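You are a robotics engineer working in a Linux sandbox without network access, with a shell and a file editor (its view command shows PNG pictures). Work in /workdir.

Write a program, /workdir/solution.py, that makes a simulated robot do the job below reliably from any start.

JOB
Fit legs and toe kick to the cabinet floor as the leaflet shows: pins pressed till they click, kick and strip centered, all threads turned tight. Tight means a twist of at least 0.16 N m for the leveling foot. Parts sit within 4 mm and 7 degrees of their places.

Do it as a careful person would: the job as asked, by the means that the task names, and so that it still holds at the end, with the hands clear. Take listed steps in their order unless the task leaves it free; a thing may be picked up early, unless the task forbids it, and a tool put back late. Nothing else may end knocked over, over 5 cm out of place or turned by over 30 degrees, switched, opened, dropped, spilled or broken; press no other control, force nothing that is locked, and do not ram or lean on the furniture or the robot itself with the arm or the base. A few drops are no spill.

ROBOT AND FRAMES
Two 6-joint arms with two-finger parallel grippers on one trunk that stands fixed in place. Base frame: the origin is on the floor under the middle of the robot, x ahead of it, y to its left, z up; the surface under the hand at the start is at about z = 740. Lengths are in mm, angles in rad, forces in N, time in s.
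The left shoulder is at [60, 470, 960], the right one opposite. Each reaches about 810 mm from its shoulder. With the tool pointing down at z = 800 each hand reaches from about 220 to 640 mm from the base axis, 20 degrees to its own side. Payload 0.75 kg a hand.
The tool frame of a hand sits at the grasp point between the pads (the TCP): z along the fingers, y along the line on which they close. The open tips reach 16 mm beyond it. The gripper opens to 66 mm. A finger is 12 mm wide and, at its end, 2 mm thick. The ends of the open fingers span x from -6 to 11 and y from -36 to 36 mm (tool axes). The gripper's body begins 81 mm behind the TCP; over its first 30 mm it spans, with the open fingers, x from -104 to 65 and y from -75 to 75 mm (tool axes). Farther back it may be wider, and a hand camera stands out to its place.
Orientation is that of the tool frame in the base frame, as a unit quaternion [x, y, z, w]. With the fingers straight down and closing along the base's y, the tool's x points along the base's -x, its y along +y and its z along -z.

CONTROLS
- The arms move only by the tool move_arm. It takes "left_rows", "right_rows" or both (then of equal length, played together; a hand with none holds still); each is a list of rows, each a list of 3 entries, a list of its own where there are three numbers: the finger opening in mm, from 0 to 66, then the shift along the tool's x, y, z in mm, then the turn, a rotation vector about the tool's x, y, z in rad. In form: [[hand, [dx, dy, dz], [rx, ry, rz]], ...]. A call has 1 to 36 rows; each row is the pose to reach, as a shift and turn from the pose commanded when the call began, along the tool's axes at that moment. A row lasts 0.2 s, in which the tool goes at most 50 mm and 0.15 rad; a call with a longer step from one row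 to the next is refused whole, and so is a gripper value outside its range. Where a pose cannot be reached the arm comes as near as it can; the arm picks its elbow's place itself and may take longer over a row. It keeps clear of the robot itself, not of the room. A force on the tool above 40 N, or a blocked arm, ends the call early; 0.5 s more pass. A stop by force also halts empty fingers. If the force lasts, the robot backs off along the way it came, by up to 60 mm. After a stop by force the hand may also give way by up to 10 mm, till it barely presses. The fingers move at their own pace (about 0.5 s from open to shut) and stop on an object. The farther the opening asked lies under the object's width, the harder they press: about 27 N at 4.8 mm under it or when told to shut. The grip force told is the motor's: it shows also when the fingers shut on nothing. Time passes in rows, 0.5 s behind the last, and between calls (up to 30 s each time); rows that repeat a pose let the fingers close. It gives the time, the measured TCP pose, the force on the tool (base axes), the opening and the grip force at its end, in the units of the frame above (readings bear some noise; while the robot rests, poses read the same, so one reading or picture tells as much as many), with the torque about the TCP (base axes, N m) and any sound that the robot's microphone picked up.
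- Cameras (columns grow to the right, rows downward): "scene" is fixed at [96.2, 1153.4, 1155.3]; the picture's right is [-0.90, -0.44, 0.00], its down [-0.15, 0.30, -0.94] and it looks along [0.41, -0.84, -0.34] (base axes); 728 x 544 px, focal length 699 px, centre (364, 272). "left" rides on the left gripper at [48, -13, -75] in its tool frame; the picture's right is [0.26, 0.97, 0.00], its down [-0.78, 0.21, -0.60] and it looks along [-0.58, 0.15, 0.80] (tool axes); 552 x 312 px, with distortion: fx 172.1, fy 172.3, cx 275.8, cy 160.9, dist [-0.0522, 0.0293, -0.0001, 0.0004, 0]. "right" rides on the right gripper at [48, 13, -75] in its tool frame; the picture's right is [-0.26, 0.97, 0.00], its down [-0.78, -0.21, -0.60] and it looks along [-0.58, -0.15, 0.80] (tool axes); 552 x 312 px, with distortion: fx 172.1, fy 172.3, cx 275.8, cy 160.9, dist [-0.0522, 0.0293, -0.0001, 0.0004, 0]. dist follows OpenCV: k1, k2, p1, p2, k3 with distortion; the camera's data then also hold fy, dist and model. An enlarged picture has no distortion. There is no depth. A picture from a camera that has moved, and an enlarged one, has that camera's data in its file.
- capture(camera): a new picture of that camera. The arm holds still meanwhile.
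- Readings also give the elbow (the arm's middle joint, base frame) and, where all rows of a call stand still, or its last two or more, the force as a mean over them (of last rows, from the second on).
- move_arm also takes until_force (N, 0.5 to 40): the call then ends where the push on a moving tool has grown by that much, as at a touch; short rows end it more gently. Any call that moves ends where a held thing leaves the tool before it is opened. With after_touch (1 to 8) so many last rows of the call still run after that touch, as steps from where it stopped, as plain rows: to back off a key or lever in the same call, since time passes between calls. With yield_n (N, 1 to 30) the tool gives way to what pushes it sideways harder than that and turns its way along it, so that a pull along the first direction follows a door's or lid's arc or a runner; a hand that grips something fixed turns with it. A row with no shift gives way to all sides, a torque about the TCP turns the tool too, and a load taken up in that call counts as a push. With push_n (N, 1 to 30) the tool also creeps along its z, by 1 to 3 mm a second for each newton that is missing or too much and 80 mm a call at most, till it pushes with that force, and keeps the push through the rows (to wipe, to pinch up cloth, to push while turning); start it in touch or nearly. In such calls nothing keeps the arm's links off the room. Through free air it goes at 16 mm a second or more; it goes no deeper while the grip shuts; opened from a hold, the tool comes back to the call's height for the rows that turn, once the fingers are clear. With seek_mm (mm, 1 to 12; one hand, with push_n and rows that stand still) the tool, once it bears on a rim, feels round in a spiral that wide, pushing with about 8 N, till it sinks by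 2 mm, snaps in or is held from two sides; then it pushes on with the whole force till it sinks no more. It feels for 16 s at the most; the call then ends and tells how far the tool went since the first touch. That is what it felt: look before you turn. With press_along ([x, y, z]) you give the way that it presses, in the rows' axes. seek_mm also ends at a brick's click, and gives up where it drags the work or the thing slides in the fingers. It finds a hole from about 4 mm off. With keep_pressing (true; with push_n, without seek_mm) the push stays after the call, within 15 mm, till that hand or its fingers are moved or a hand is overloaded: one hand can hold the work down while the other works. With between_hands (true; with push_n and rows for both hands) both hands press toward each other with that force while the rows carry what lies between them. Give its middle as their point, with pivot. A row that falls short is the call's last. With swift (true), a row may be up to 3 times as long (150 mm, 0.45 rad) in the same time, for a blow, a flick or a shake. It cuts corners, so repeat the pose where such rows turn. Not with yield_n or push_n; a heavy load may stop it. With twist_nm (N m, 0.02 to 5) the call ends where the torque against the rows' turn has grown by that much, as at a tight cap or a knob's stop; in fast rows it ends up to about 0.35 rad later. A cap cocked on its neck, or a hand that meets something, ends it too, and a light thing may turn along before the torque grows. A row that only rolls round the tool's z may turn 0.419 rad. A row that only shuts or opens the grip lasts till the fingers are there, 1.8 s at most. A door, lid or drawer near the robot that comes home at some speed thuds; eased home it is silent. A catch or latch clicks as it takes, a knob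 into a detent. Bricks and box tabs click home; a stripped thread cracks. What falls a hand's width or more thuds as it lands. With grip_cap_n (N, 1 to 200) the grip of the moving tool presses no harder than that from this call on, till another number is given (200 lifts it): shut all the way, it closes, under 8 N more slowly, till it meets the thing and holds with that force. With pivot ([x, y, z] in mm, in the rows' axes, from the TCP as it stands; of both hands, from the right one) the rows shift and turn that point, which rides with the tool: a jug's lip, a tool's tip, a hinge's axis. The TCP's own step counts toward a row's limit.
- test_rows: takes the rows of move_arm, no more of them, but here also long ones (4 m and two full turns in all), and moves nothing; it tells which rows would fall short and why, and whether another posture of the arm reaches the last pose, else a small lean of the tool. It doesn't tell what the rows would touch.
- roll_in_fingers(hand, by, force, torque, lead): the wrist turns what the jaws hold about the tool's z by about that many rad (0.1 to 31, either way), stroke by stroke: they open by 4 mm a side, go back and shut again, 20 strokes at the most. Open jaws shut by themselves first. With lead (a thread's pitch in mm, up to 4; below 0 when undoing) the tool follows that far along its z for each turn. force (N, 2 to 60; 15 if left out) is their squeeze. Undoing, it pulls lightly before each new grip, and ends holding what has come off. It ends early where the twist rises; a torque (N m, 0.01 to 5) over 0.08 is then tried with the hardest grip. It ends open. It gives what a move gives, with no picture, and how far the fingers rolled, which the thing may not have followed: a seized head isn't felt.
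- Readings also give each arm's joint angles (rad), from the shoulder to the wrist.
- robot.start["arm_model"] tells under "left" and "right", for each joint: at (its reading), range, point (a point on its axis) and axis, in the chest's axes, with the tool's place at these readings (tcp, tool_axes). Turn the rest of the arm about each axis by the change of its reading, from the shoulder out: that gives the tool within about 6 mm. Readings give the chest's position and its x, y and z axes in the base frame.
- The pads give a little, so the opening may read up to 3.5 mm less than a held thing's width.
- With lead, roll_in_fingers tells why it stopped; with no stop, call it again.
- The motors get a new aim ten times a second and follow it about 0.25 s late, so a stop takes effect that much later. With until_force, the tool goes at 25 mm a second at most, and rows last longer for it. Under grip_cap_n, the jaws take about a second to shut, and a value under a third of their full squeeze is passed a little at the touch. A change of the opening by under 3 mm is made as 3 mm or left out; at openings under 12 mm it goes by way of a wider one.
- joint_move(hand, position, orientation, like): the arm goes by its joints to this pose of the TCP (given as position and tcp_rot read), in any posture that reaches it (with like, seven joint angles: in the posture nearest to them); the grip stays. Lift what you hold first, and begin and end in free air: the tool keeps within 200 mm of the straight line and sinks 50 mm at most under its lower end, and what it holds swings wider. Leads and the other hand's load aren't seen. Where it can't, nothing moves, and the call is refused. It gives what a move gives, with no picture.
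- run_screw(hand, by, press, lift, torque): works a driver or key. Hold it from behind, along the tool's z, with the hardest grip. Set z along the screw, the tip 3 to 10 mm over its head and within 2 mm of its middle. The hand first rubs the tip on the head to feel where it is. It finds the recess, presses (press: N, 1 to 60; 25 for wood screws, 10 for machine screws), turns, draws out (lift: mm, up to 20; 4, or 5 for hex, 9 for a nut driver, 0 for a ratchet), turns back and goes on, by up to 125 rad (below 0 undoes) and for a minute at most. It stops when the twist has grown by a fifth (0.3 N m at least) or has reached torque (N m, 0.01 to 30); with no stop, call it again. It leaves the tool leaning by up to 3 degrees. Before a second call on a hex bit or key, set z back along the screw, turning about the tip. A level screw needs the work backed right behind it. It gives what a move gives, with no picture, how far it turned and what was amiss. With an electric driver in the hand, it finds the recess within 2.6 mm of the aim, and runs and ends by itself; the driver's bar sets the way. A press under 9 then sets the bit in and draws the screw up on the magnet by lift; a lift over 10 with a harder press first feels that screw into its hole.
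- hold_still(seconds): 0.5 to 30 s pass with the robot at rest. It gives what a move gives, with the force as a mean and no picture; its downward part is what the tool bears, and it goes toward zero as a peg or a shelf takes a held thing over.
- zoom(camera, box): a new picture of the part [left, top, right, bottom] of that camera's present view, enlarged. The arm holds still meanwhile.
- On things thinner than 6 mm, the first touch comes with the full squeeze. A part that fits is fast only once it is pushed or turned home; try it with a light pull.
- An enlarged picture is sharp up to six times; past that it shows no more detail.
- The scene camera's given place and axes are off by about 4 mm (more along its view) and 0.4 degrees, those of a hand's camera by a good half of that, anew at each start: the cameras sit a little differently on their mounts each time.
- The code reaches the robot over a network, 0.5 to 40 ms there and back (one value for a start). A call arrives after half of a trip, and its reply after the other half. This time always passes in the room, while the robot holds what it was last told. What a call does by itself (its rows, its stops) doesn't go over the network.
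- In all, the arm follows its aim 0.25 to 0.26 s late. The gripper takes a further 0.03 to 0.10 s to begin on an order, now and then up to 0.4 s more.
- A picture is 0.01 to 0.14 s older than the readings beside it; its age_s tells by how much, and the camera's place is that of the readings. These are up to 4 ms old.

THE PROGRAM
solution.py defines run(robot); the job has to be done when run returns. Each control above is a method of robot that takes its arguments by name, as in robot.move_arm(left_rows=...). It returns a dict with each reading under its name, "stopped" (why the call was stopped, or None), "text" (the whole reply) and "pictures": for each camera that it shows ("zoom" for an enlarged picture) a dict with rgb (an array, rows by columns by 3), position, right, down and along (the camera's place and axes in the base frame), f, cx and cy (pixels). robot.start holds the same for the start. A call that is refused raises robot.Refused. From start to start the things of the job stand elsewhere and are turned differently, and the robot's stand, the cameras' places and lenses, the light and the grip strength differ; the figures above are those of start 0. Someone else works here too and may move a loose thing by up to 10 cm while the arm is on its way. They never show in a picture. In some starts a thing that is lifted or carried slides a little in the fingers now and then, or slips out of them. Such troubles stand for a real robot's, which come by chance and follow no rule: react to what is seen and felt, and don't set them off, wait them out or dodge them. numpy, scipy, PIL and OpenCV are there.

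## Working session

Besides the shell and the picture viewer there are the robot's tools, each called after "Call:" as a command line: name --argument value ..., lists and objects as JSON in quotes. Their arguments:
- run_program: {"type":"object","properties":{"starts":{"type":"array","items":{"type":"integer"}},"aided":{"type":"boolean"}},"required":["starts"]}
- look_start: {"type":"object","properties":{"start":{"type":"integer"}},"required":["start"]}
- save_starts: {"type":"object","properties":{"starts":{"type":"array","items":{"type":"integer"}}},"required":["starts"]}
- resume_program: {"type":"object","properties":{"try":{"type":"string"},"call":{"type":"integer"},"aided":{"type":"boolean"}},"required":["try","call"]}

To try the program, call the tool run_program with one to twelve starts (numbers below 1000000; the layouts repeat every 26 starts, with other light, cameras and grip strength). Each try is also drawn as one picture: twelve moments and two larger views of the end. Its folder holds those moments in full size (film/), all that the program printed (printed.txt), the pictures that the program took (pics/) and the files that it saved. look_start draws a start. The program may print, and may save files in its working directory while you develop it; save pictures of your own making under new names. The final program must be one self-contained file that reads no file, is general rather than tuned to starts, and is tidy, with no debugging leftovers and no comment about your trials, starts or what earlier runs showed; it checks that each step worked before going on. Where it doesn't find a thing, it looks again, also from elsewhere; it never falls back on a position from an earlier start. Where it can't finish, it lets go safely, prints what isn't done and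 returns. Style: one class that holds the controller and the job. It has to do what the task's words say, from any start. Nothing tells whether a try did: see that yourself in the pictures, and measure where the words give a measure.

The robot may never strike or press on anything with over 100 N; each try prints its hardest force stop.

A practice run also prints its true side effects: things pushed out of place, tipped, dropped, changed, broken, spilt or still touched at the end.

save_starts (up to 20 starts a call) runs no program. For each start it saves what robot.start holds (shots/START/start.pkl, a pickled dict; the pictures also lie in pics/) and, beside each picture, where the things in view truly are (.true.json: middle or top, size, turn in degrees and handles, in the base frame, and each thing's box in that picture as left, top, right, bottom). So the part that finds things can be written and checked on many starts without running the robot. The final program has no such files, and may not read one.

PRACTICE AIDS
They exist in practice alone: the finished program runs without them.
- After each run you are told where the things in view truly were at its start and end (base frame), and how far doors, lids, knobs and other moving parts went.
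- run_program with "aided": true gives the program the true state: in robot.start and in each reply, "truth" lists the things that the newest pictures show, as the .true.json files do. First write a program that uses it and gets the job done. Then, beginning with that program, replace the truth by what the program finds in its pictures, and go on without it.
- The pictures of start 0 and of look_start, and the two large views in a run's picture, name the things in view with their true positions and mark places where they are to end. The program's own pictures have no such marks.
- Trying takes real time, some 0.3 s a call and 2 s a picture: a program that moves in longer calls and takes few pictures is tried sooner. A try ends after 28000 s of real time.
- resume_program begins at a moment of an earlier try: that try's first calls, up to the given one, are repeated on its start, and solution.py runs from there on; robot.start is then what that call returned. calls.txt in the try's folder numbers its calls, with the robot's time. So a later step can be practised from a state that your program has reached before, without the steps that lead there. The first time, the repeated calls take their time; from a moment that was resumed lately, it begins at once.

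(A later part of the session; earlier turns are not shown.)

```bash
cd /workdir && cat src/d_find.py && sed -n 1,200p src/c_vis.py
```

```text
# ---------------------------------------------------------------- finding things

# For each kind: how many there are, the height of its telling face, and the least and most of its
# brightness, warmth (red over blue, logarithmic) and redness (red over green), against the table top.
LOOKS = {
    'kick': (1, 826, (.1, .9), (-1., -.2), (-.6, -.07)), 'strip': (1, 756, (.15, .85), (.3, .8), (.22, .42)),
    'block': (1, 760, (.75, 2.), (.28, .8), (.06, .3)), 'pin': (4, 748, (.2, 2.), (.8, 4.), (.38, 2.)),
    'socket': (4, 760, (0., .55), (-.35, .3), (-.15, .15)), 'foot': (4, 764, (0., .6), (-.35, .3), (-.15, .15)),
    'leg': (4, 830, (.3, 2.5), (-.4, .2), (-.2, .12)), 'clip': (2, 764, (.2, 2.5), (-.5, .15), (-.2, .12)),
}
# The directions of a part that can point down when it rests on the table; the usual ones first.
DOWNS = {
    'socket': [(0, 0, -1), (0, 0, 1), (0, 1, .116), (0, -1, .116), (-1, 0, .116)],
    'pin': [(1, 0, 0), (0, 0, 1), (1, 0, -.36)], 'leg': [(0, 0, -1), (1, 0, 0)],
    'foot': [(0, 0, -1), (0, 0, 1), (1, 0, -.393)],
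    'clip': [(0, 0, -1), (1, 0, 0), (-1, 0, 0), (0, -1, 0), (0, 1, 0), (0, -.108, 1)],
    'kick': [(0, 0, -1), (0, 1, 0)], 'strip': [(0, 0, -1), (0, 1, 0), (0, 0, 1)], 'block': [(0, 0, -1)],
}
USUAL = {'pin': 2}
FOLDS = {'pin': 0, 'foot': 0, 'leg': 4, 'kick': 2, 'strip': 2, 'block': 2}
CELL = 4.
GRID = np.stack(np.meshgrid(np.arange(240, 860, CELL), np.arange(-500, 770, CELL), [0.], indexing='ij'), -1)[:, :, 0]


def resting(kind, down, place, yaw, level=TABLE):
    """The pose of a part that rests on a level with its middle over place."""
    down = unit(down)
    R = turn(EZ * yaw) @ (turn(EX * PI) if down[2] > .999 else aligning(down, -EZ))
    s = SHAPES[kind]
    return frame([*(place[:2] - (R @ s.middle)[:2]), level - (np.vstack(s.corners) @ R[2]).min()], R)


def yaws(kind, down, step):
    folds = FOLDS.get(kind, 1) if abs(unit(down)[2]) > .999 else 1
    return np.arange(0, 2 * PI / folds - 1e-6, step * DEG) if folds else [0.]


def middle_of(thing):
    return apply(thing.T, SHAPES[thing.kind].middle)


def table_colour(views, panel):
    places = GRID[2:110:4, 10:-10:4].reshape(-1, 3) + EZ * TABLE
    places = places[distance(SHAPES['panel'], apply(inv(panel), places)) > 10]
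    pixels = [(view, project(view, places)[0]) for view in views]
    return np.median(np.vstack([sample(smoothed(view), uv[None])[0][in_picture(view, uv)] for view, uv in pixels]), 0)


def tint(view, kind):
    """Which pixels have the colour of a kind."""
    r, g, b = np.moveaxis((smoothed(view) + 2) / view.white, 2, 0)
    marks = (r + g + b) / 3, np.log(r / b), np.log(r / g)
    return np.prod([(m > low) & (m < high) for m, (low, high) in zip(marks, LOOKS[kind][2:])], 0).astype(np.float32)


def covered(view, screens):
    """Which pixels the posed shapes take up."""
    mask = np.zeros(view.size[::-1], np.uint8)
    for s, T in screens:
        for corners in s.corners:
            P = apply(T, corners)
            P = np.vstack([P + t * (np.roll(P, k, 0) - P) for k in (1, 2, 4) for t in (0, .25, .5, .75)])
            uv, depth = project(view, P)
            if (depth > 8).sum() > 2:
                cv2.fillConvexPoly(mask, cv2.convexHull(np.rint(uv[depth > 8]).astype(np.int32)), 1)
    return cv2.dilate(mask, np.ones((7, 7))) > 0


def heat(views, kind, screens, level=None):
    """For each cell of the table, how well the views agree that the kind's colour shows there."""
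    places = GRID + EZ * (level or LOOKS[kind][1])
    screens = [(s, T) for s, T in screens if apply(T, np.vstack(s.corners))[:, 2].max() > places[0, 0, 2] - 25]
    votes, weights = np.zeros((2, *GRID.shape[:2]))
    for view in views:
        free = ~covered(view, view.screens + screens)
        marks = tint(view, kind) * free
        if kind in ('leg', 'clip'):
            marks = np.minimum(cv2.GaussianBlur(ridges(view)[0] * marks, (0, 0), view.f / 60) / 34, 1)
        uv, depth = project(view, places)
        weight = in_picture(view, uv) * (sample(free.astype(np.float32), uv) > .5) * (300 / np.maximum(depth, 200)) ** 3
        votes += weight * sample(marks, uv)
        weights += weight
    return (votes / (weights + .15)).astype(np.float32)


def slide(mm=6., degrees=8.):
    """Covariance of a thing that rests on a level surface."""
    return spread([mm, mm, 1.], [.6, .6, degrees])


def agree(kind, T, views, screens=(), blur=4.):
    """Fit a resting thing in each view that shows it, and join the results."""
    s, fits = SHAPES[kind], []
    for view in views:
        uv, depth = project(view, apply(T, np.vstack(s.corners)))
        if (in_picture(view, uv) & (depth < 520)).any() or s.radius > 90:
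            fits.append(fit(s, T, spread([6, 6, 2], [1, 1, 8]), [view], screens, blur))
    fits = [f for f in fits if f.seen > 10]
    H, g = np.linalg.inv(slide(20, 20)), np.zeros(6)
    for f in fits:
        if f.score > .45:
            weight = f.info @ np.linalg.inv(np.eye(6) + spread(1.5, .3) @ f.info)
            H, g = H + weight, g + weight @ gap(f.T, T)
    seen = sum(f.seen for f in fits)
    return Record(kind=kind, T=nudged(T, np.linalg.solve(H, g) * [1, 1, 0, 0, 0, 1]), fitted=False, seen=seen,
                  score=sum(f.score * f.seen for f in fits) / (seen + 8))


def best_votes(kind, poses, views, shifts, grid, screens=()):
    """Pairs of share and pose: for each posed shape the shift that the views speak for most, best first."""
    shares, weights = np.zeros((len(poses), len(shifts))), np.full((len(poses), 1), 8.)
    for view in views:
        for k, T in enumerate(poses):
            share, weight = vote(view, SHAPES[kind], T, shifts, grid, screens)
            shares[k] += share * weight
            weights[k] += weight
    found = [(share.max(), moved(T, shifts[share.argmax()])) for T, share in zip(poses, shares / weights)]
    return sorted(found, key=lambda pair: -pair[0])


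def square(half_x, half_y, step):
    return np.array([[x, y, 0] for x in np.arange(-half_x, half_x + .1, step) for y in np.arange(-half_y, half_y + .1, step)])


def guesses(kind, place, views, screens, downs, step, level):
    """The views that show a place best, and the likely rests of a part there as (share, pose, down)."""
    probes = np.vstack([[*place[:2], level + z] + square(20, 20, 20) for z in (0, SHAPES[kind].high[2])])

    def worth(view):
        uv, depth = project(view, probes)
        return (in_picture(view, uv, 6) & unscreened(view, probes, screens)).mean() ** 2 * min(view.f / depth.mean(), 1.3)

    best = [view for view in sorted(views, key=worth)[:-3:-1] if worth(view) > .05]
    step *= .7 if kind == 'pin' else 1
    found = []
    for down in (downs or DOWNS[kind][:USUAL.get(kind, 1)]) if best else ():
        poses = [resting(kind, down, place, yaw, level) for yaw in yaws(kind, down, 20 if kind == 'pin' else 3.4 * step)]
        found += [(*pair, down) for pair in best_votes(kind, poses, best, square(7 * step, 7 * step, step), step, screens)[:3]]
    return best, sorted(found, key=lambda guess: -guess[0])


def find_near(kind, place, views, screens=(), downs=None, level=TABLE):
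    """The best fit of a part of that kind around a place."""
    best, likely = guesses(kind, place, views, screens, downs, 3., level)
    found = [Record(score=0.)]
    for _, T, down in likely[:6]:
        T = fit(SHAPES[kind], T, slide(), best[:1], screens, best[0].f / 85).T
        T = resting(kind, down, apply(T, SHAPES[kind].middle), yaw_of(T, kind, down), level)
        found.append(agree(kind, T, views, screens))
    return max(found, key=lambda thing: thing.score)


def yaw_of(T, kind, down):
    return rotvec(T[:3, :3] @ resting(kind, down, EZ, 0)[:3, :3].T)[2]


def find_bar(kind, views, screens, level=TABLE):
    """The best fit of one of the long things."""
    s, warm = SHAPES[kind], heat(views, kind, screens)
    offsets, best = square(200, 200, CELL).reshape(101, 101, 3), (0, None)
    for yaw in np.arange(0, PI, 2 * DEG):
        x, y, _ = np.moveaxis(abs(offsets @ turn(EZ * yaw)), 2, 0)
        inside = (x < s.high[0]) * np.clip(s.high[1] + 2 - y, 0, 4)
        around = (x < s.high[0] + 20) * (y < s.high[1] + 22) * (inside == 0)
        match = cv2.filter2D(warm, -1, inside / inside.sum() - .7 * around / around.sum(), borderType=cv2.BORDER_CONSTANT)
        place = GRID.reshape(-1, 3)[match.argmax()]
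        best = max(best, (match.max(), (place, yaw)), key=lambda pair: pair[0])
    if best[0] < .15:
        return Record(score=0.)
    place, yaw = best[1]
    poses = [resting(kind, -EZ, place, yaw + extra * DEG, level) for extra in np.arange(-3, 3.1, 1)]
    T = best_votes(kind, poses, views, square(6, 15, 3) @ turn(EZ * yaw).T, 3, screens)[0][1]
    return agree(kind, agree(kind, T, views, screens, 6).T, views, screens)


def end_of(view, kind, T, end):
    """How far from the middle of a posed bar the colour of its top ends on one side; None where it doesn't show."""
    x = np.arange(172, 245, .25)
    lines = np.array([np.c_[end * x, 0 * x + y, 0 * x + SHAPES[kind].high[2]] for y in (-2, 0, 2)])
    uv = project(view, apply(T, lines))[0]
    colour = np.log(sample(smoothed(view), uv).mean(0) + 8)
    jump = np.linalg.norm(colour[10:] - colour[:-10], axis=1) * in_picture(view, uv).all(0)[10:]
    first = np.argmax(jump > .25)
    if jump[first] > .25 and unscreened(view, apply(T, lines[1, :first + 20])).all():
        inner, outer = (np.exp(colour[np.clip(first + k, 0, len(x) - 1)]) for k in (-2, 18))
        share = np.clip((outer - np.exp(colour[first:first + 18])) @ (outer - inner) / norm(outer - inner) ** 2, 0, 1)
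        return x[first] + .25 * (share.sum() - .5)
    return None


def find_leaflet(views, kick, screens):
    poses = [frame([max(kick[0], 650) + 75, kick[1], TABLE], turn(EZ * yaw * DEG) @ LEAFLET_LEAN) for yaw in range(-12, 13, 3)]
    T = best_votes('leaflet', poses, views, square(95, 150, 5), 6, screens)[0][1]
    return agree('leaflet', T, views, screens, 8)


def screens_of(things):
    return [(SHAPES[thing.kind], thing.T) for thing in things if thing.kind != 'platform']


def find_parts(kind, views, things, wanted, downs=None, panel=None):
    """Up to wanted further parts of a kind, away from the known things: on the table, or else on the panel."""
    level, things = PANEL_TOP if panel else TABLE, [thing for thing in things if thing is not panel]
    height = level + 14 if downs else LOOKS[kind][1]
    warm = cv2.GaussianBlur(heat(views, kind, screens_of(things), height), (0, 0), 1 if kind == 'pin' else 2.5)

    def outside(thing, z):
        return distance(SHAPES[thing.kind], apply(inv(thing.T), GRID.reshape(-1, 3) + EZ * z)).reshape(warm.shape)

    for thing in things:
        warm *= outside(thing, level + 12) > (2 if kind == 'pin' else 8)
    if panel:
        warm *= outside(panel, level - 5) < 0
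    seeds, found = [], []
    while warm.max() > .1 and len(seeds) < 40:
        seeds.append(GRID.reshape(-1, 3)[warm.argmax()])
        warm *= np.linalg.norm(GRID - seeds[-1], axis=2) > (20 if kind == 'pin' else 32)

    def around(place):
        return [t for t in things + found if norm(middle_of(t)[:2] - place[:2]) < SHAPES[t.kind].radius + 110]

    ranked = [guess for seed in seeds for guess in guesses(kind, seed, views, screens_of(around(seed)), downs, 5., level)[1][:1]]
    for _, T, _ in sorted(ranked, key=lambda guess: -guess[0])[:3 * wanted + 3]:
        place = apply(T, SHAPES[kind].middle)
        if sum(part.score > .55 for part in found) < wanted and all(norm(middle_of(part) - place) > 18 for part in found):
            part = find_near(kind, place, views, screens_of(around(place)), downs, level)
            if part.score > .4 and middle_of(part)[0] > TABLE_EDGE + 8 and not any(overlap(part, other) for other in around(place)):
                found.append(part)
    return sorted(found, key=lambda part: -part.score)[:wanted]


def credible(kind, found):
    """Whether a close look found a part. A leg has the grey of the table and shows only some of its edges."""
    return found.score > (.35 if kind == 'leg' and found.T[2, 3] < TABLE + 8 else .47)


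def overlap(a, b):
    """Whether a would stand inside the bounds of b."""
    s, P = SHAPES[b.kind], apply(inv(b.T) @ a.T, part_points(a.kind))
    return ((P > s.low + 3.5) & (P < s.high - 3.5)).all(1).mean() > .02

# ---------------------------------------------------------------- pictures

def lens_of(picture):
    """The camera's data as the robot gives them."""
    axes = Rotation.from_matrix(np.transpose([picture['right'], picture['down'], picture['along']]))
    T = frame(picture['position'], axes.as_matrix())
    return Record(given=T, T=T, f=picture['f'], centre=np.array([picture['cx'], picture['cy']]),
                  size=np.array(picture['rgb'].shape[1::-1]))


def box_around(lens, T, points, margin):
    """The part of the picture of a camera at T that shows world points with a margin in mm."""
    uv, depth = project(Record(T=T, f=lens.f, centre=lens.centre), points)
    pad = margin * lens.f / np.maximum(depth[:, None], 40)
    low, high = np.clip((uv - pad).min(0), 0, lens.size), np.clip((uv + pad).max(0), 0, lens.size)
    half = lens.size / 2 * np.clip(((high - low) / lens.size).max(), 1 / 5.5, 1)
    middle = np.clip((low + high) / 2, half, lens.size - half)
    return [*(middle - half).tolist(), *(middle + half).tolist()]


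def make_view(picture):
    """A picture to work with. Its pose T and its screens, (shape, pose) pairs in the way, are set by the caller."""
    lens = lens_of(picture)
    return Record(rgb=np.asarray(picture['rgb'], np.uint8), given=lens.T, T=lens.T, f=lens.f, centre=lens.centre - .5,
                  size=lens.size, screens=[], token=object())


def recent(count):
    """Keep what a function gave for the views that it was last asked about."""
    def wrap(function):
        kept = {}

        def cached(view, *args):
            key = (view.token, *args)
            kept[key] = kept.pop(key) if key in kept else function(view, *args)
            if len(kept) > count:
                del kept[next(iter(kept))]
            return kept[key]
        return cached
    return wrap


def smoothed(view):
    return cv2.GaussianBlur(view.rgb.astype(np.float32), (0, 0), .7)


@recent(4)
def gradients(view):
    """The picture's slopes along its columns and rows, and their size in its grain."""
    image = smoothed(view)
    gx, gy = (cv2.Sobel(image, -1, *d, scale=1 / 8) for d in ((1, 0), (0, 1)))
    return gx, gy, max(float(np.median(np.sqrt((gx[::2, ::2] ** 2 + gy[::2, ::2] ** 2).mean(2)))), .3)


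def project(view, P):
    Y = (P - view.T[:3, 3]) @ view.T[:3, :3]
    depth = np.maximum(Y[..., 2:], 1.)
    return Y[..., :2] / depth * view.f + view.centre, depth[..., 0]


def on_plane(view, uv, z):
    """Where the rays through pixels meet a level plane."""
    uv = np.asarray(uv, float)
    ray = np.concatenate([(uv - view.centre) / view.f, np.ones_like(uv[..., :1])], -1) @ view.T[:3, :3].T
    return view.T[:3, 3] + ray * ((z - view.T[2, 3]) / np.minimum(ray[..., 2:], -1e-3))


def in_picture(view, uv, margin=3):
    return ((uv > margin) & (uv < view.size - 1 - margin)).all(-1)


def sample(image, uv):
    uv = uv.astype(np.float32)
    return cv2.remap(image, uv[..., 0], uv[..., 1], cv2.INTER_LINEAR, borderMode=cv2.BORDER_REPLICATE)


def unscreened(view, P, screens=()):
    free = np.ones(len(P), bool)
    for s, T in [*view.screens, *screens]:
        back = inv(T)
        free &= ~hidden(s, apply(back, P), apply(back, view.T[:3, 3]))
    return free


def visible_edges(view, s, T, screens=()):
    """Edge points of a posed shape in view: world points, pixel normals and weights."""
    P, D, weight = outline(s, apply(inv(T), view.T[:3, 3]))
    P, D = apply(T, P), D @ T[:3, :3].T
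    uv, depth = project(view, P)
    along = project(view, P + .1 * D)[0] - uv
    length = np.linalg.norm(along, axis=1) * 10
    keep = in_picture(view, uv) & (depth > 20)
    keep[keep] = unscreened(view, P[keep], screens)
    weight = weight * np.minimum(1, length * s.step / 2) * np.minimum(1, 2 * length * depth / view.f)
    return P[keep], unit(along[keep])[:, ::-1] * [1, -1], weight[keep]


def edge_peaks(view, uv, normal, reach):
    """Along each normal: the offsets and strengths (0 to 1) of the edges that cross it."""
    offsets = np.arange(-reach - 1, reach + 2, dtype=float)
    line = uv[:, None] + offsets[:, None] * normal[:, None]
    tangent = (normal[:, ::-1] * [1, -1])[:, None]
    *slopes, grain = gradients(view)
    gx, gy = (sum(sample(g, line + t * tangent) for t in (-1.2, 0, 1.2)) / 3 for g in slopes)
    nx, ny = normal[:, None, :1], normal[:, None, 1:]
    across = np.sqrt(((gx * nx + gy * ny) ** 2).mean(2))
    astray = np.sqrt(((gx * ny - gy * nx) ** 2).mean(2))
    a, b, c = across[:, :-2], across[:, 1:-1], across[:, 2:]
    peak = (b > a) & (b >= c) & (astray[:, 1:-1] < .45 * b)
    sharp = np.maximum(b - .8 * np.minimum(np.roll(across, 3, 1), np.roll(across, -3, 1))[:, 1:-1], 0)
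    fine = np.clip(.5 * (a - c) / np.minimum(a - 2 * b + c, -1e-6), -.5, .5)
    return offsets[1:-1] + fine, peak * sharp ** 2 / (sharp ** 2 + (2 * grain) ** 2)


def fit(s, T0, prior, views, screens=(), blur=4., start=None):
    """The pose near T0 (covariance prior) that lays the shape's edges on those of the pictures.

    blur is how many pixels the start may be off. The result also tells the share of the edges
    that were found (score), how much of them was in view (seen) and the covariance (cov).
    """
    T, stiff = T0 if start is None else start, np.linalg.inv(prior)
    result = Record(T=T, score=0., seen=0., cov=prior, info=0 * stiff)
    for sigma in [*np.geomspace(max(blur, .8), .8, 2 + int(2 * np.log2(max(blur, 1)))), .7]:
        found = []
        for view in views:
            P, normal, weight = visible_edges(view, s, T, screens)
            if len(P):
                uv = project(view, P)[0]
                found.append((view, apply(inv(T), P), normal, weight, uv,
                              *edge_peaks(view, uv, normal, int(2.5 * sigma + 1))))
        if not found:
            return result
        for _ in range(3):
            H, g, hit, total = np.zeros((6, 6)), np.zeros(6), 0, 0
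            for view, local, normal, weight, uv0, offset, strength in found:
                P = apply(T, local)
                uv, depth = project(view, P)
                miss = offset - ((uv - uv0) * normal).sum(1)[:, None]
                like = strength * np.exp(-.5 * (miss / sigma) ** 2)
                mass = like.sum(1)
                pull = np.c_[normal * view.f, -((uv - view.centre) * normal).sum(1)] / depth[:, None] @ view.T[:3, :3].T
                J = np.c_[pull, np.cross(P - T[:3, 3], pull)]
                w = weight ** 2 * mass / (mass + .15) / (2 * sigma ** 2 + 1)
                H += J.T @ (J * w[:, None])
                g += J.T @ (w * (like * miss).sum(1) / (mass + 1e-9))
                hit += weight @ (strength * np.exp(-.5 * (miss / 1.2) ** 2)).max(1)
                total += weight.sum()
            T = nudged(T, np.linalg.solve(H + stiff, g - stiff @ gap(T, T0)))
        result = Record(T=T, score=hit / max(total, 1e-6), seen=total, cov=np.linalg.inv(H + stiff), info=H)
    return result


@recent(60)
def ridges(view):
    """For each pixel, how clear an edge runs through it and in which direction, both from 0 to 255."""
    gx, gy, grain = gradients(view)
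    xx, xy, yy = ((a * b).mean(2) for a, b in ((gx, gx), (gx, gy), (gy, gy)))
    size, angle = np.sqrt(xx + yy), .5 * np.arctan2(2 * xy, xx - yy)
    normal = np.stack([np.cos(angle), np.sin(angle)], -1)
    grid = np.stack(np.meshgrid(*map(np.arange, view.size)), -1)
    near = [sample(size, grid + k * normal) for k in (-1, 1, -3, 3)]
    sharp = np.maximum(size - .8 * np.minimum(*near[2:]), 0) * (size >= np.maximum(*near[:2]))
    return np.uint8(255 * sharp ** 2 / (sharp ** 2 + (3 * grain) ** 2)), np.uint8(angle % PI / PI * 255)


@recent(16)
def soft_ridges(view, radius):
    """Eight maps, one for each edge direction, of how near a clear edge lies, from 0 to 255."""
    strength, angle = ridges(view)
    shares = np.float32(np.maximum(np.cos(2 * PI * (np.arange(256) / 255 - np.arange(8)[:, None] / 8)), 0) ** 3)
    return np.uint8([np.minimum(cv2.GaussianBlur(strength * share[angle], (0, 0), radius) * 2.5 * radius, 255)
                     for share in shares])


def vote(view, s, T, shifts, grid, screens=(), most=90):
    """For each shift of the posed shape, the share of its edges near edges of the picture; and their weight."""
    P, normal, weight = visible_edges(view, s, T, screens)
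    if weight.sum() < 4:
        return np.zeros(len(shifts)), 0.
    total, pick = weight.sum(), np.linspace(0, len(P) - 1, min(most, len(P))).astype(int)
    P, normal, weight = P[pick], normal[pick], weight[pick]
    uv, depth = project(view, P + shifts[:, None])
    maps = soft_ridges(view, int(np.clip(round(.5 * grid * view.f / np.median(depth)), 1, 6)))
    u, v = np.moveaxis(np.clip(np.rint(uv), 0, view.size - 1).astype(int), -1, 0)
    direction = np.rint(np.arctan2(normal[:, 1], normal[:, 0]) * 8 / PI).astype(int) % 8
    return (maps[direction, v, u] * in_picture(view, uv, 0)) @ weight / weight.sum() / 255, total
```

```bash
cd /workdir; cat build.sh; cat dbg.py explib.py; cat off.py; cat t14.py
```

```text
#!/bin/bash
# usage: build.sh [experiment file]   (no argument: the final program)
cd /workdir
if [ -n "$1" ]; then cat src/[a-y]_*.py dbg.py explib.py $1 > solution.py; else cat src/[a-z]_*.py > solution.py; fi
python3 -m py_compile solution.py && rm -rf __pycache__/solution*


import sys, pickle, time, os, traceback, glob
np.set_printoptions(suppress=True,precision=1,linewidth=220)
_t0=time.time();_log=open('log.txt','a');_n=[0]
def log(*a):
    print(f'[{time.time()-_t0:4.0f} #{_n[0]}]',*[round(x,2) if isinstance(x,float) else x for x in a],file=_log,flush=True)
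def slim(v): return dict(rgb=np.clip(v.raw,0,255).astype(np.uint8),f=v.f,cx=v.centre[0]+.5,cy=v.centre[1]+.5,T=v.T,tool=v.tool,hand=v.hand,q=v.q,width=v.width)
_mv=make_view
def make_view(p):
    v=_mv(p);v.raw=p['rgb'];v.n=_n[0];return v
class Count:
    def __init__(s,r): s._r=r
    def __getattr__(s,k):
        a=getattr(s._r,k)
        if k in('start','Refused'): return a
        def f(**kw):
            _n[0]+=1;r=a(**kw)
            if k not in('zoom','capture'):
                t=r['text'];extra=[l for l in t.split('\n') if not l.startswith(('left_','right_','chest','clock','left joints','right joints','stops so far'))]
                if extra: log('TEXT',k,' | '.join(extra)[:400])
                print(_n[0],k,{a:b for a,b in kw.items() if 'rows' not in a},r.get('clock'),r['stopped'],' | '.join(extra)[:700],file=open('replies.txt','a'))
            return r
        return f
def g6(A,B): return gap(A,B)*[1,1,1,57.3,57.3,57.3]
def save(j,name):
    pickle.dump(({k:v for k,v in vars(j).items() if k not in('robot','mishaps') and not callable(v)},_n[0]),open(f'{name}.state','wb'));log('STATE',name)
def restore(robot,f):
    d,n=pickle.load(open('/workdir/runs/'+f+'.state','rb'));j=CabinetBase.__new__(CabinetBase);vars(j).update(d);j.robot=Count(robot);_n[0]=n;j.mishaps=(Trouble,ValueError,robot.Refused)
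    if not hasattr(j,'clicks'):
        j.clicks=0;j.fitted={(t.kind,t.slot):t for t in j.things if hasattr(t,'slot')}
        for (k,s),t in j.fitted.items(): t.T=j.panel.T@FITS[k].seats[s]
        for a in j.arms.values():
            a.synced=True
            if a.held: a.held.score=0;a.held.hold.pinch=apply(a.held.hold.T,a.held.hold.point)
    if not hasattr(j,'vacant'): j.vacant=[]
    c=j.clicks;j.note(robot.start);j.clicks=c
    if not hasattr(j,'scene'): j.scene=lens_of(pickle.load(open('/workdir/shots/'+f.split('start')[1].split('/')[0]+'/start.pkl','rb'))['pictures']['scene'])
    return j
def overlay(view,items,name,screens=()):
    im=(255*(np.clip(view.rgb,0,255)/255)**.6).astype(np.uint8);im=cv2.resize(im,None,fx=1.5,fy=1.5,interpolation=cv2.INTER_CUBIC)
    for s,T,col in items:
        P=visible_edges(view,s,T,screens)[0]
        for (u,v) in (project(view,P)[0]+.5)*1.5-.5: cv2.circle(im,(int(u*16),int(v*16)),12,col,-1,cv2.LINE_AA,4)
    os.makedirs('ov',exist_ok=True);cv2.imwrite(f'ov/{view.n:04d}_{name}.jpg',im[...,::-1])
_fit=fit;SHOW=[False]
def fit(s,T0,prior,views,screens=(),blur=4.,start=None):
    r=_fit(s,T0,prior,views,screens,blur,start)
    if SHOW[0] and len(views)==1 and hasattr(views[0],'n') and sys._getframe(1).f_code.co_name not in('agree','find_near','<genexpr>','sight_panel') and sys._getframe(2).f_code.co_name!='<genexpr>':
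        if SHOW[0]>1: pickle.dump((_n[0],[k for k in SHAPES if SHAPES[k] is s],T0,prior,dict(rgb=views[0].raw,f=views[0].f,cx=views[0].centre[0]+.5,cy=views[0].centre[1]+.5),views[0].T,views[0].screens,screens,blur,r.T),open('fits.pkl','ab'))
        k=[k for k in SHAPES if SHAPES[k] is s];k=k[0] if k else 'x'
        overlay(views[0],[(s,T0,(255,0,0)),(s,r.T,(0,255,0))],k,screens);log('  fit',k,float(r.score),int(r.seen),g6(r.T,T0),'sd',np.round(np.sqrt(np.diag(r.cov))*[1,1,1,57.3,57.3,57.3]*10).astype(int))
    return r
def traced(name,show=lambda a,r:r):
    f=getattr(CabinetBase,name)
    def g(self,*a,**k):
        r=f(self,*a,**k);log(name,*show(self,a,r));return r
    setattr(CabinetBase,name,g)
traced('settle',lambda j,a,r:(r,'trim',(j.arms[a[0]].trim*1e3).round()))
traced('rediscover',lambda j,a,r:(a[0].kind,middle_of(a[0])))
_send=CabinetBase.send
def _s(self,hand,poses,**o):
    r=_send(self,hand,poses,**o);a=self.arms[hand]
    pickle.dump((_n[0],hand,[inverse(hand,p) for p in poses],a.q,a.force,a.torque,r,bool(o)),open('moves.pkl','ab'));return r
CabinetBase.send=_s

def logged(name,pre=None,post=None):
    f=getattr(CabinetBase,name)
    def g(self,*a,**k):
        if pre: pre(self,*a)
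        try: r=f(self,*a,**k)
        except Exception as e:
            if not hasattr(e,'told'): e.told=1;log('TROUBLE',repr(e),' < '.join(f'{x.name}:{x.lineno}' for x in traceback.extract_tb(e.__traceback__)[::-1] if x.name!='g'))
            raise
        if post: post(self,r,*a)
        return r
    setattr(CabinetBase,name,g)
def _tilt(T): return int(round(np.degrees(angle_between(T[:3,2],-EZ))))
logged('pick',lambda j,m:log('PICK',m.thing.kind,middle_of(m.thing).round(),m.hand,'cost',float(m.cost),'last',m.last,'tilt',_tilt(m.source@m.stance),_tilt(m.goal@inv(m.hold.T)),'swing',(rotvec(m.stance@m.hold.T)/DEG).round(),'w',m.hold.width,'to',m.goal[:3,3].round()))
logged('peck',None,lambda j,r,h,seat,entry,nose,aside:log('  peck',r,aside[:2],apply(inv(seat)@j.carried(h),nose)-nose-entry*EZ))
logged('sink',None,lambda j,r,h,seat,level,f:log('  sink',level,float(r),g6(j.carried(h),seat),j.arms[h].force))
logged('trace',None,lambda j,r,h,P,*a:log('  trace',len(P),g6(j.tool(h),P[-1]),'twist',float(j.arms[h].torque@j.tool(h)[:3,2]),'F',j.arms[h].force))
logged('sight_bar',None,lambda j,r,b:log('BAR',r,g6(inv(j.panel.T)@b.T,FITS[b.kind].seats[0])))
logged('shift',None,lambda j,r,h,seat,l:log('  shift',g6(inv(seat)@j.carried(h),frame(EZ*l))))
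logged('stroke_for',None,lambda j,r,*a:log('stroke',r[0],len(r[1]),_tilt(r[1][0])))
logged('follow_panel',lambda j,h:log('follow_panel',j.panel.T[:3,3]),lambda j,r,h:log('  ->',j.panel.T[:3,3],heading(j.panel.T)/DEG))
logged('recover',lambda j:log('RECOVER',[(h,a.width,bool(a.held)) for h,a in j.arms.items()]))
def _sv(j,r):
    import resource
    log('THINGS',' '.join('%s:%.2f'%(t.kind,t.score) for t in j.things if hasattr(t,'score')),'MB',resource.getrusage(resource.RUSAGE_SELF).ru_maxrss//1024);save(j,'survey');SHOW[0]=1
logged('survey',None,_sv)
logged('complete',lambda j,k,s:log('STEP',k,s),lambda j,r,k,s:(log('DONE',k,s,'clock',j.arms['left'].reply['clock']),save(j,k+str(s))))
for _k in('insert','press','tighten','centre','park'): logged(_k)
logged('push',None,lambda j,r,h,tool,pt:log('  push',j.clicks,g6(j.tool(h),tool)[:3],j.arms[h].force))
logged('lay_aside',lambda j,h:log('ASIDE',j.arms[h].held.thing.kind))
def rest_of(j,skip=()):
    try:
        for kind,way in FITS.items():
            for slot in range(len(way.seats)):
                if (kind,slot) not in j.fitted and (kind,slot) not in skip and kind not in skip: j.complete(kind,slot)
    except j.mishaps as e: print('Stopped',e)
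    for h in SIDE: j.park(h)
_tw=CabinetBase.twist
def _t(j,h):
    r=_tw(j,h)
    if sys._getframe(1).f_code.co_name=='wring': log('  wring',float(r),j.arms[h].width,j.arms[h].reply[h+'_grasp_force'])
    return r
CabinetBase.twist=_t
def fresh(robot,run='032'):
    for f in glob.glob('/workdir/shots/*/start.pkl'):
        s=pickle.load(open(f,'rb'))
        if norm(np.array(s['left_position'])-robot.start['left_position'])<.5 and norm(np.array(s['right_position'])-robot.start['right_position'])<.5:
            n=f.split('/')[-2];break
    j=restore(robot,'%s_start%s/survey'%(run,n));_n[0]=0;SHOW[0]=1
    for a in j.arms.values(): a.synced=False;a.command=a.read;a.trim*=0;a.opening=66.
    return j
def shot(j,name,cam='scene'):
    cv2.imwrite(name+'.png',np.asarray(j.robot.capture(camera=cam)['pictures'][cam]['rgb'],np.uint8)[...,::-1])
# offline: load a state without a robot
import glob,os,sys
os.chdir('/workdir/tmp')
exec(''.join(open(f).read() for f in sorted(glob.glob('/workdir/src/[a-y]_*.py')))+open('/workdir/dbg.py').read())
def state(f):
    d,n=pickle.load(open('/workdir/runs/'+f+'.state','rb'));j=CabinetBase.__new__(CabinetBase);vars(j).update(d);return j
def tilt(T): return round(np.degrees(angle_between(T[:3,2],-EZ)))
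def show(m): return m and (round(float(m.cost),1),m.hand,tilt(m.source@m.stance),tilt(m.goal@inv(m.hold.T)),(rotvec(m.stance@m.hold.T)/DEG).round(),m.hold.width,m.last,m.goal[:3,3].round())
exec(open('/workdir/off.py').read())
j=state('035_start22/foot3')
strip=[t for t in j.things if t.kind=='strip'][0];strip.T=j.panel.T@LANES['strip']
kick=[t for t in j.things if t.kind=='kick'][0]
place=FITS['kick'].seats[0]@hooked('kick',1,1,24.8)
m=j.plan(kick,twins('kick',j.panel.T@place),35,False);print(show(m),m.hold.point)
a=j.arms[m.hand];a.held=Record(thing=kick,hold=m.hold,T=m.hold.T);a.width=11.5;a.opening=0
a.q=j.joints_for(m.hand,moved(m.goal,EZ*30)@inv(m.hold.T))
for T in twins('kick',j.panel.T@LANES['kick']):
    tool=T@inv(m.hold.T);print(j.hardness(m.hand,tool[None]),j.crowding(tool,25.5,[kick]),bool(j.route(m.hand,moved(tool,EZ*29))),j.clearance(apply(moved(tool,EZ*29),j.bulk(m.hand))))
```

View /workdir/start0/pics/000_scene.png

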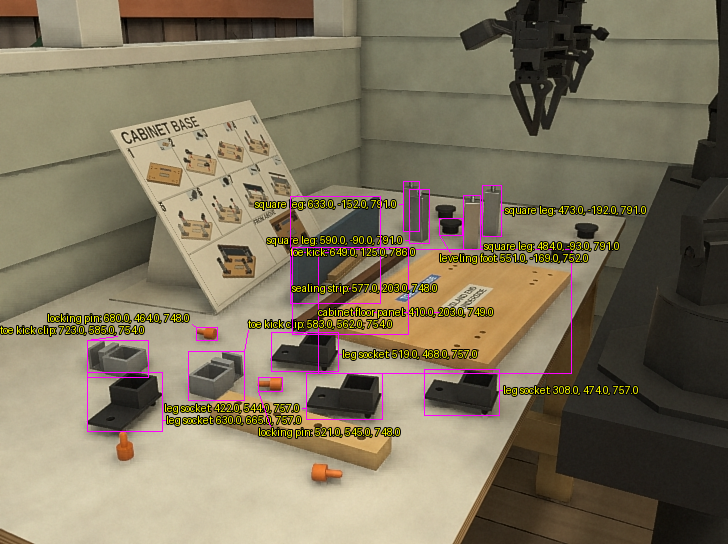

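```bash
cd /workdir && ls runs | tail -25 | tr '\n' ' '; ls runs/035_start22 | head -50 | tr '\n' ' '; cat t13.py; cat ed.py; du -sh runs; df -h /workdir | tail -1
```

```text
032_start4 032_start5 032_start6 032_start7 032_start9 033_start0 033_start10 033_start2 033_start3 033_start5 033_start6 034_start1 034_start10 034_start4 034_start9 035_start13 035_start14 035_start15 035_start16 035_start17 035_start18 035_start19 035_start20 035_start21 035_start22 calls.txt clip0.state clip1.state film film.png foot0.state foot1.state foot2.state foot3.state leg0.state leg1.state leg2.state leg3.state log.txt moves.pkl ov pics pin0.state pin1.state pin2.state pin3.state printed.txt replies.txt socket0.state socket1.state socket2.state socket3.state solution.py survey.state exec(open('/workdir/off.py').read())
j=state('035_start20/clip1');h='left';a=j.arms[h]
T=j.tool(h);print(T[:3,3],a.q.round(2),tilt(T),j.clearance(apply(T,j.bulk(h))))
for hh in (10,30,60,100):
    p=j.raised(h,T,T[2,3]+hh);print(hh,p and [(j.pose_at(h,q)[:3,3].round(),round(j.clearance(apply(j.pose_at(h,q),j.bulk(h))),1),q[2].round(2)) for q in p][:3])
j=state('035_start13/clip0')
for t in j.things: print(t.kind,middle_of(t).round(),round(heading(t.T)/DEG),end='; ')
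t=[t for t in j.things if t.kind=='clip' and not t.fitted][0]
print()
rows=[]
for hand in SIDE:
  for lean in LEANS['clip']:
    for tw in TWISTS['clip']:
      tools=swung('clip',t.T,lean*DEG,tw*DEG)@np.array([inv(h.T) for h in holds('clip')])
      c=j.hardness(hand,tools,40)
      for k in np.nonzero(c<np.inf)[0]:
        h=holds('clip')[k];op=min(66,h.width+14+28*(abs(lean)+abs(tw))*DEG)
        pts=apply(tools[k],hand_points(2*int(op/2)));near=np.linalg.norm(pts-apply(tools[k],FINGER_TIP),axis=1)<op/2+25
        per={o.kind:round(float(distance(SHAPES[o.kind],apply(inv(o.T),pts)).min()),1) for o in j.things if o.kind in('kick','leaflet','stand')}
        rows.append((min(per.values()),hand,lean,tw,h.width,tilt(tools[k]),round(float(c[k]),1),per,round(play('clip',inv(tools[k])@t.T,op),1)))
rows.sort(key=lambda r:-r[0]);print(len(rows))
for r in rows[:8]: print(r)
def sub(f,*pairs):
    f='/workdir/src/'+f;s=open(f).read()
    for a,b in zip(pairs[::2],pairs[1::2]):
        assert s.count(a)==1,(f,s.count(a),a)
        s=s.replace(a,b)
    open(f,'w').write(s)
def between(f,a,b):
    s=open('/workdir/src/'+f).read();i=s.index(a);return s[i:s.index(b,i)] if b else s[i:]
def swap(f,a,b,new):
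    sub(f,between(f,a,b),new)
2.5G	runs
/dev/vda        252G  3.9G   78G   5% /
```

```bash
cd /workdir/runs && grep -l -i "left the tool" */replies.txt | while read f; do d=$(dirname $f); grep -i "left the tool" $f | cut -c1-150 | while read l; do n=$(echo $l | cut -d' ' -f1); echo "$d: $l"; awk -v n=$n '{s=$0; sub(/^[^#]*#/,"",s); split(s,a,"]"); if (a[1]+0<=n && $0 ~ /PICK/) last=$0} END {print "     " substr(last,1,150)}' $d/log.txt; done; done | head -70
```

```text
027_start10: 98 move_arm {} 153.0 stopped in row 5 (left hand): the held thing left the tool; the commanded pose is now the measured one stopped in row 5 (left han
     
028_start0: 352 move_arm {'swift': True} 458.9 stopped in row 7 (left hand): the held thing left the tool; the commanded pose is now the measured one stopped in r
     
030_start0: 602 move_arm {'swift': True} 912.5 stopped in row 4 (left hand): the held thing left the tool; the commanded pose is now the measured one stopped in r
     [3215 #543] PICK foot [ 548. -166.  752.] right cost 1.91 last True tilt 25 25 lean 0 to [454.  48. 852.]
032_start5: 815 move_arm {} 1245.6 stopped in row 6 (left hand): the held thing left the tool; the commanded pose is now the measured one stopped in row 6 (left h
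     [5246 #805] PICK kick [639. 110. 786.] left cost 9.09 last True tilt 31 33 swing [10.  0. -0.] w 12.0 to [479.  93. 814.]
032_start6: 773 move_arm {} 1181.4 stopped in row 7 (left hand): the held thing left the tool; the commanded pose is now the measured one heard: thud | stopped in
     [4955 #773] PICK kick [642. 191. 786.] left cost 5.43 last True tilt 21 25 swing [-6. -0.  0.] w 12.0 to [497. 172. 814.]
033_start5: 26 move_arm {} 34.8 stopped in row 5 (left hand): the held thing left the tool; the commanded pose is now the measured one stopped in row 5 (left hand
     [  86 #20] PICK strip [323.  98. 766.] left cost 0.13 last True tilt 0 0 swing [0. 0. 0.] w 19.2 to [348.  97. 758.]
```

```bash
cd /workdir/runs && for d in 032_* 035_*; do echo "$d $(grep -c PICK $d/log.txt) picks; $(grep TROUBLE $d/log.txt | sed 's/.*RuntimeError(//; s/).*//' | sort | uniq -c | tr -s ' ' | tr '\n' ';' | cut -c1-330)"; done
```

```text
032_start0 30 picks;  2 'the leg does not lie in the fingers as it should'; 1 'the socket does not lie in the fingers as it should';
032_start1 23 picks;  7 'the left hand cannot reach its aim'; 1 'the leg is not at its place';
032_start10 23 picks;  7 'the left hand cannot reach its aim';
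032_start2 11 picks;  2 'a pin did not click'; 4 'a pin was not found';
032_start3 29 picks;  1 'the strip did not go in';
032_start4 5 picks;  1 'no free way for the left hand'; 1 'the pin did not go down';
032_start5 31 picks;  1 'the left hand was stopped on its way';
032_start6 31 picks;  1 'the left hand was stopped on its way';
032_start7 5 picks;  1 'no free way for the left hand'; 1 'the fingers missed the socket';
032_start9 27 picks;  1 'a foot was not found'; 3 'no hand can bring a foot to its place'; 2 'the left hand cannot reach its aim';
035_start13 19 picks;  8 'no hand can bring a clip to its place';
035_start14 28 picks;  7 'no hand can bring a foot to its place'; 1 'the pin did not go in';
035_start15 29 picks;  1 'the kick has slid in the fingers';
035_start16 28 picks;  1 'the kick has slid in the fingers';
035_start17 35 picks;  1 'a pin did not click'; 1 'the right hand was stopped on its way';
035_start18 35 picks;  3 'the kick has slid in the fingers';
035_start19 31 picks;  1 'the kick has slid in the fingers';
035_start20 27 picks;  9 'no free way for the left hand';
035_start21 20 picks;  7 'the socket was not seen where it should be';
035_start22 83 picks;  7 'the kick could not be taken'; 1 'the kick has slid in the fingers';
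```

```bash
cd /workdir/runs && awk '/#80[5-9]\]|#81[0-6]\]/' 032_start5/log.txt | cut -c1-200 | head -20; echo; awk '/#75[5-9]\]|#76[0-9]\]|#77[0-3]\]/' 032_start6/log.txt | cut -c1-200 | head -30; echo; awk '/#2[0-7]\]/' 033_start5/log.txt | cut -c1-200; awk '/#1[0-9]\]/' 033_start5/log.txt | cut -c1-200 | tail -5
```

```text
[5246 #805] PICK kick [639. 110. 786.] left cost 9.09 last True tilt 31 33 swing [10.  0. -0.] w 12.0 to [479.  93. 814.]
[5267 #809]   fit kick 0.9 154 [-2.1 -0.1 -1.5 -0.1 -0.   0.2] sd [10 50 12  6  7  1]
[5275 #811] settle [ 0.5 -0.2  1.8] trim [ -2.   4. -11.  -3.   7.   2.]
[5285 #814]   fit kick 0.93 71 [ 0.7  0.2  0.1 -0.2  0.6 -0. ] sd [28  2 16  2 16  4]
[5293 #815] TEXT move_arm stopped in row 6 (left hand): the held thing left the tool; the commanded pose is now the measured one
[5293 #815] TROUBLE RuntimeError('the left hand was stopped on its way') travel:1073 < hover:1481 < aim:1596 < hook:1659 < insert:1937
[5293 #815] RECOVER [('left', 0.0, True), ('right', 60.1, False)]

[4805 #757]   trace 33 [ 0.3 -1.1  2.4 -0.1 -0.3 -0. ] twist 0.0 F [ 1.3 -3.5 -0.4]
[4828 #759]   trace 12 [ 0.8 -0.8  1.4 -0.3 -0.3  1.6] twist -0.19 F [-0.6 -0.6 -0.8]
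[4841 #760]   wring 0.19 43.0 16.2
[4860 #761]   wring 0.25 43.0 16.3
[4880 #762]   wring 0.37 43.0 16.1
[4897 #763]   wring 0.74 43.2 16.7
[4903 #765] DONE foot 3 clock 1165.1
[4903 #765] STATE foot3
[4903 #765] STEP kick 0
[4909 #765] PICK strip [580. 255. 748.] left cost 0.38 last True tilt 0 0 swing [0. 0. 0.] w 19.2 to [380. 181. 758.]
[4933 #768]   fit strip 0.8 106 [-1.6  0.4  0.2 -0.  -0.   0. ] sd [ 3 35 13  5  7  1]
[4937 #769] settle [0.4 0.1 0.6] trim [ 0. -1.  7.  2. -9. -1.]
[4946 #772]   fit strip 0.87 58 [-0.1  0.4  0.  -0.2 -0.4  0.1] sd [20  2 10  8 14  4]
[4955 #773] TEXT move_arm heard: thud | stopped in row 7 (left hand): the held thing left the tool; the commanded pose is now the measured one
[4955 #773] RECOVER [('left', 0.0, True), ('right', 59.8, False)]
[4955 #773] PICK kick [642. 191. 786.] left cost 5.43 last True tilt 21 25 swing [-6. -0.  0.] w 12.0 to [497. 172. 814.]

[  86 #20] PICK strip [323.  98. 766.] left cost 0.13 last True tilt 0 0 swing [0. 0. 0.] w 19.2 to [348.  97. 758.]
[  92 #23]   fit strip 0.9 106 [-0.4 -0.6  0.5 -0.2 -0.  -0.6] sd [ 3 37 13  5  7  1]
[  95 #24] settle [ 0.1  0.1 -0.5] trim [-0. -2.  5. -2. -6. -3.]
[ 106 #26] TEXT move_arm stopped in row 5 (left hand): the held thing left the tool; the commanded pose is now the measured one
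[ 106 #26] TROUBLE RuntimeError('the left hand cannot rise') rise:1487 < pick:1548
[ 106 #26] RECOVER [('left', 0.0, True), ('right', 65.9, False)]
[  50 #12]   fit strip 0.96 59 [ 0.   0.1 -0.8 -0.   1.4 -0. ] sd [20  5 16  8 17  5]
[  50 #12] HELD strip 0 18.3 33.2 [-56.4   0.4  21.3]
[  63 #14]   fit strip 0.92 59 [ 0.  -0.   0.  -0.1  0.4 -0.1] sd [20  5 16  8 16  5]
```

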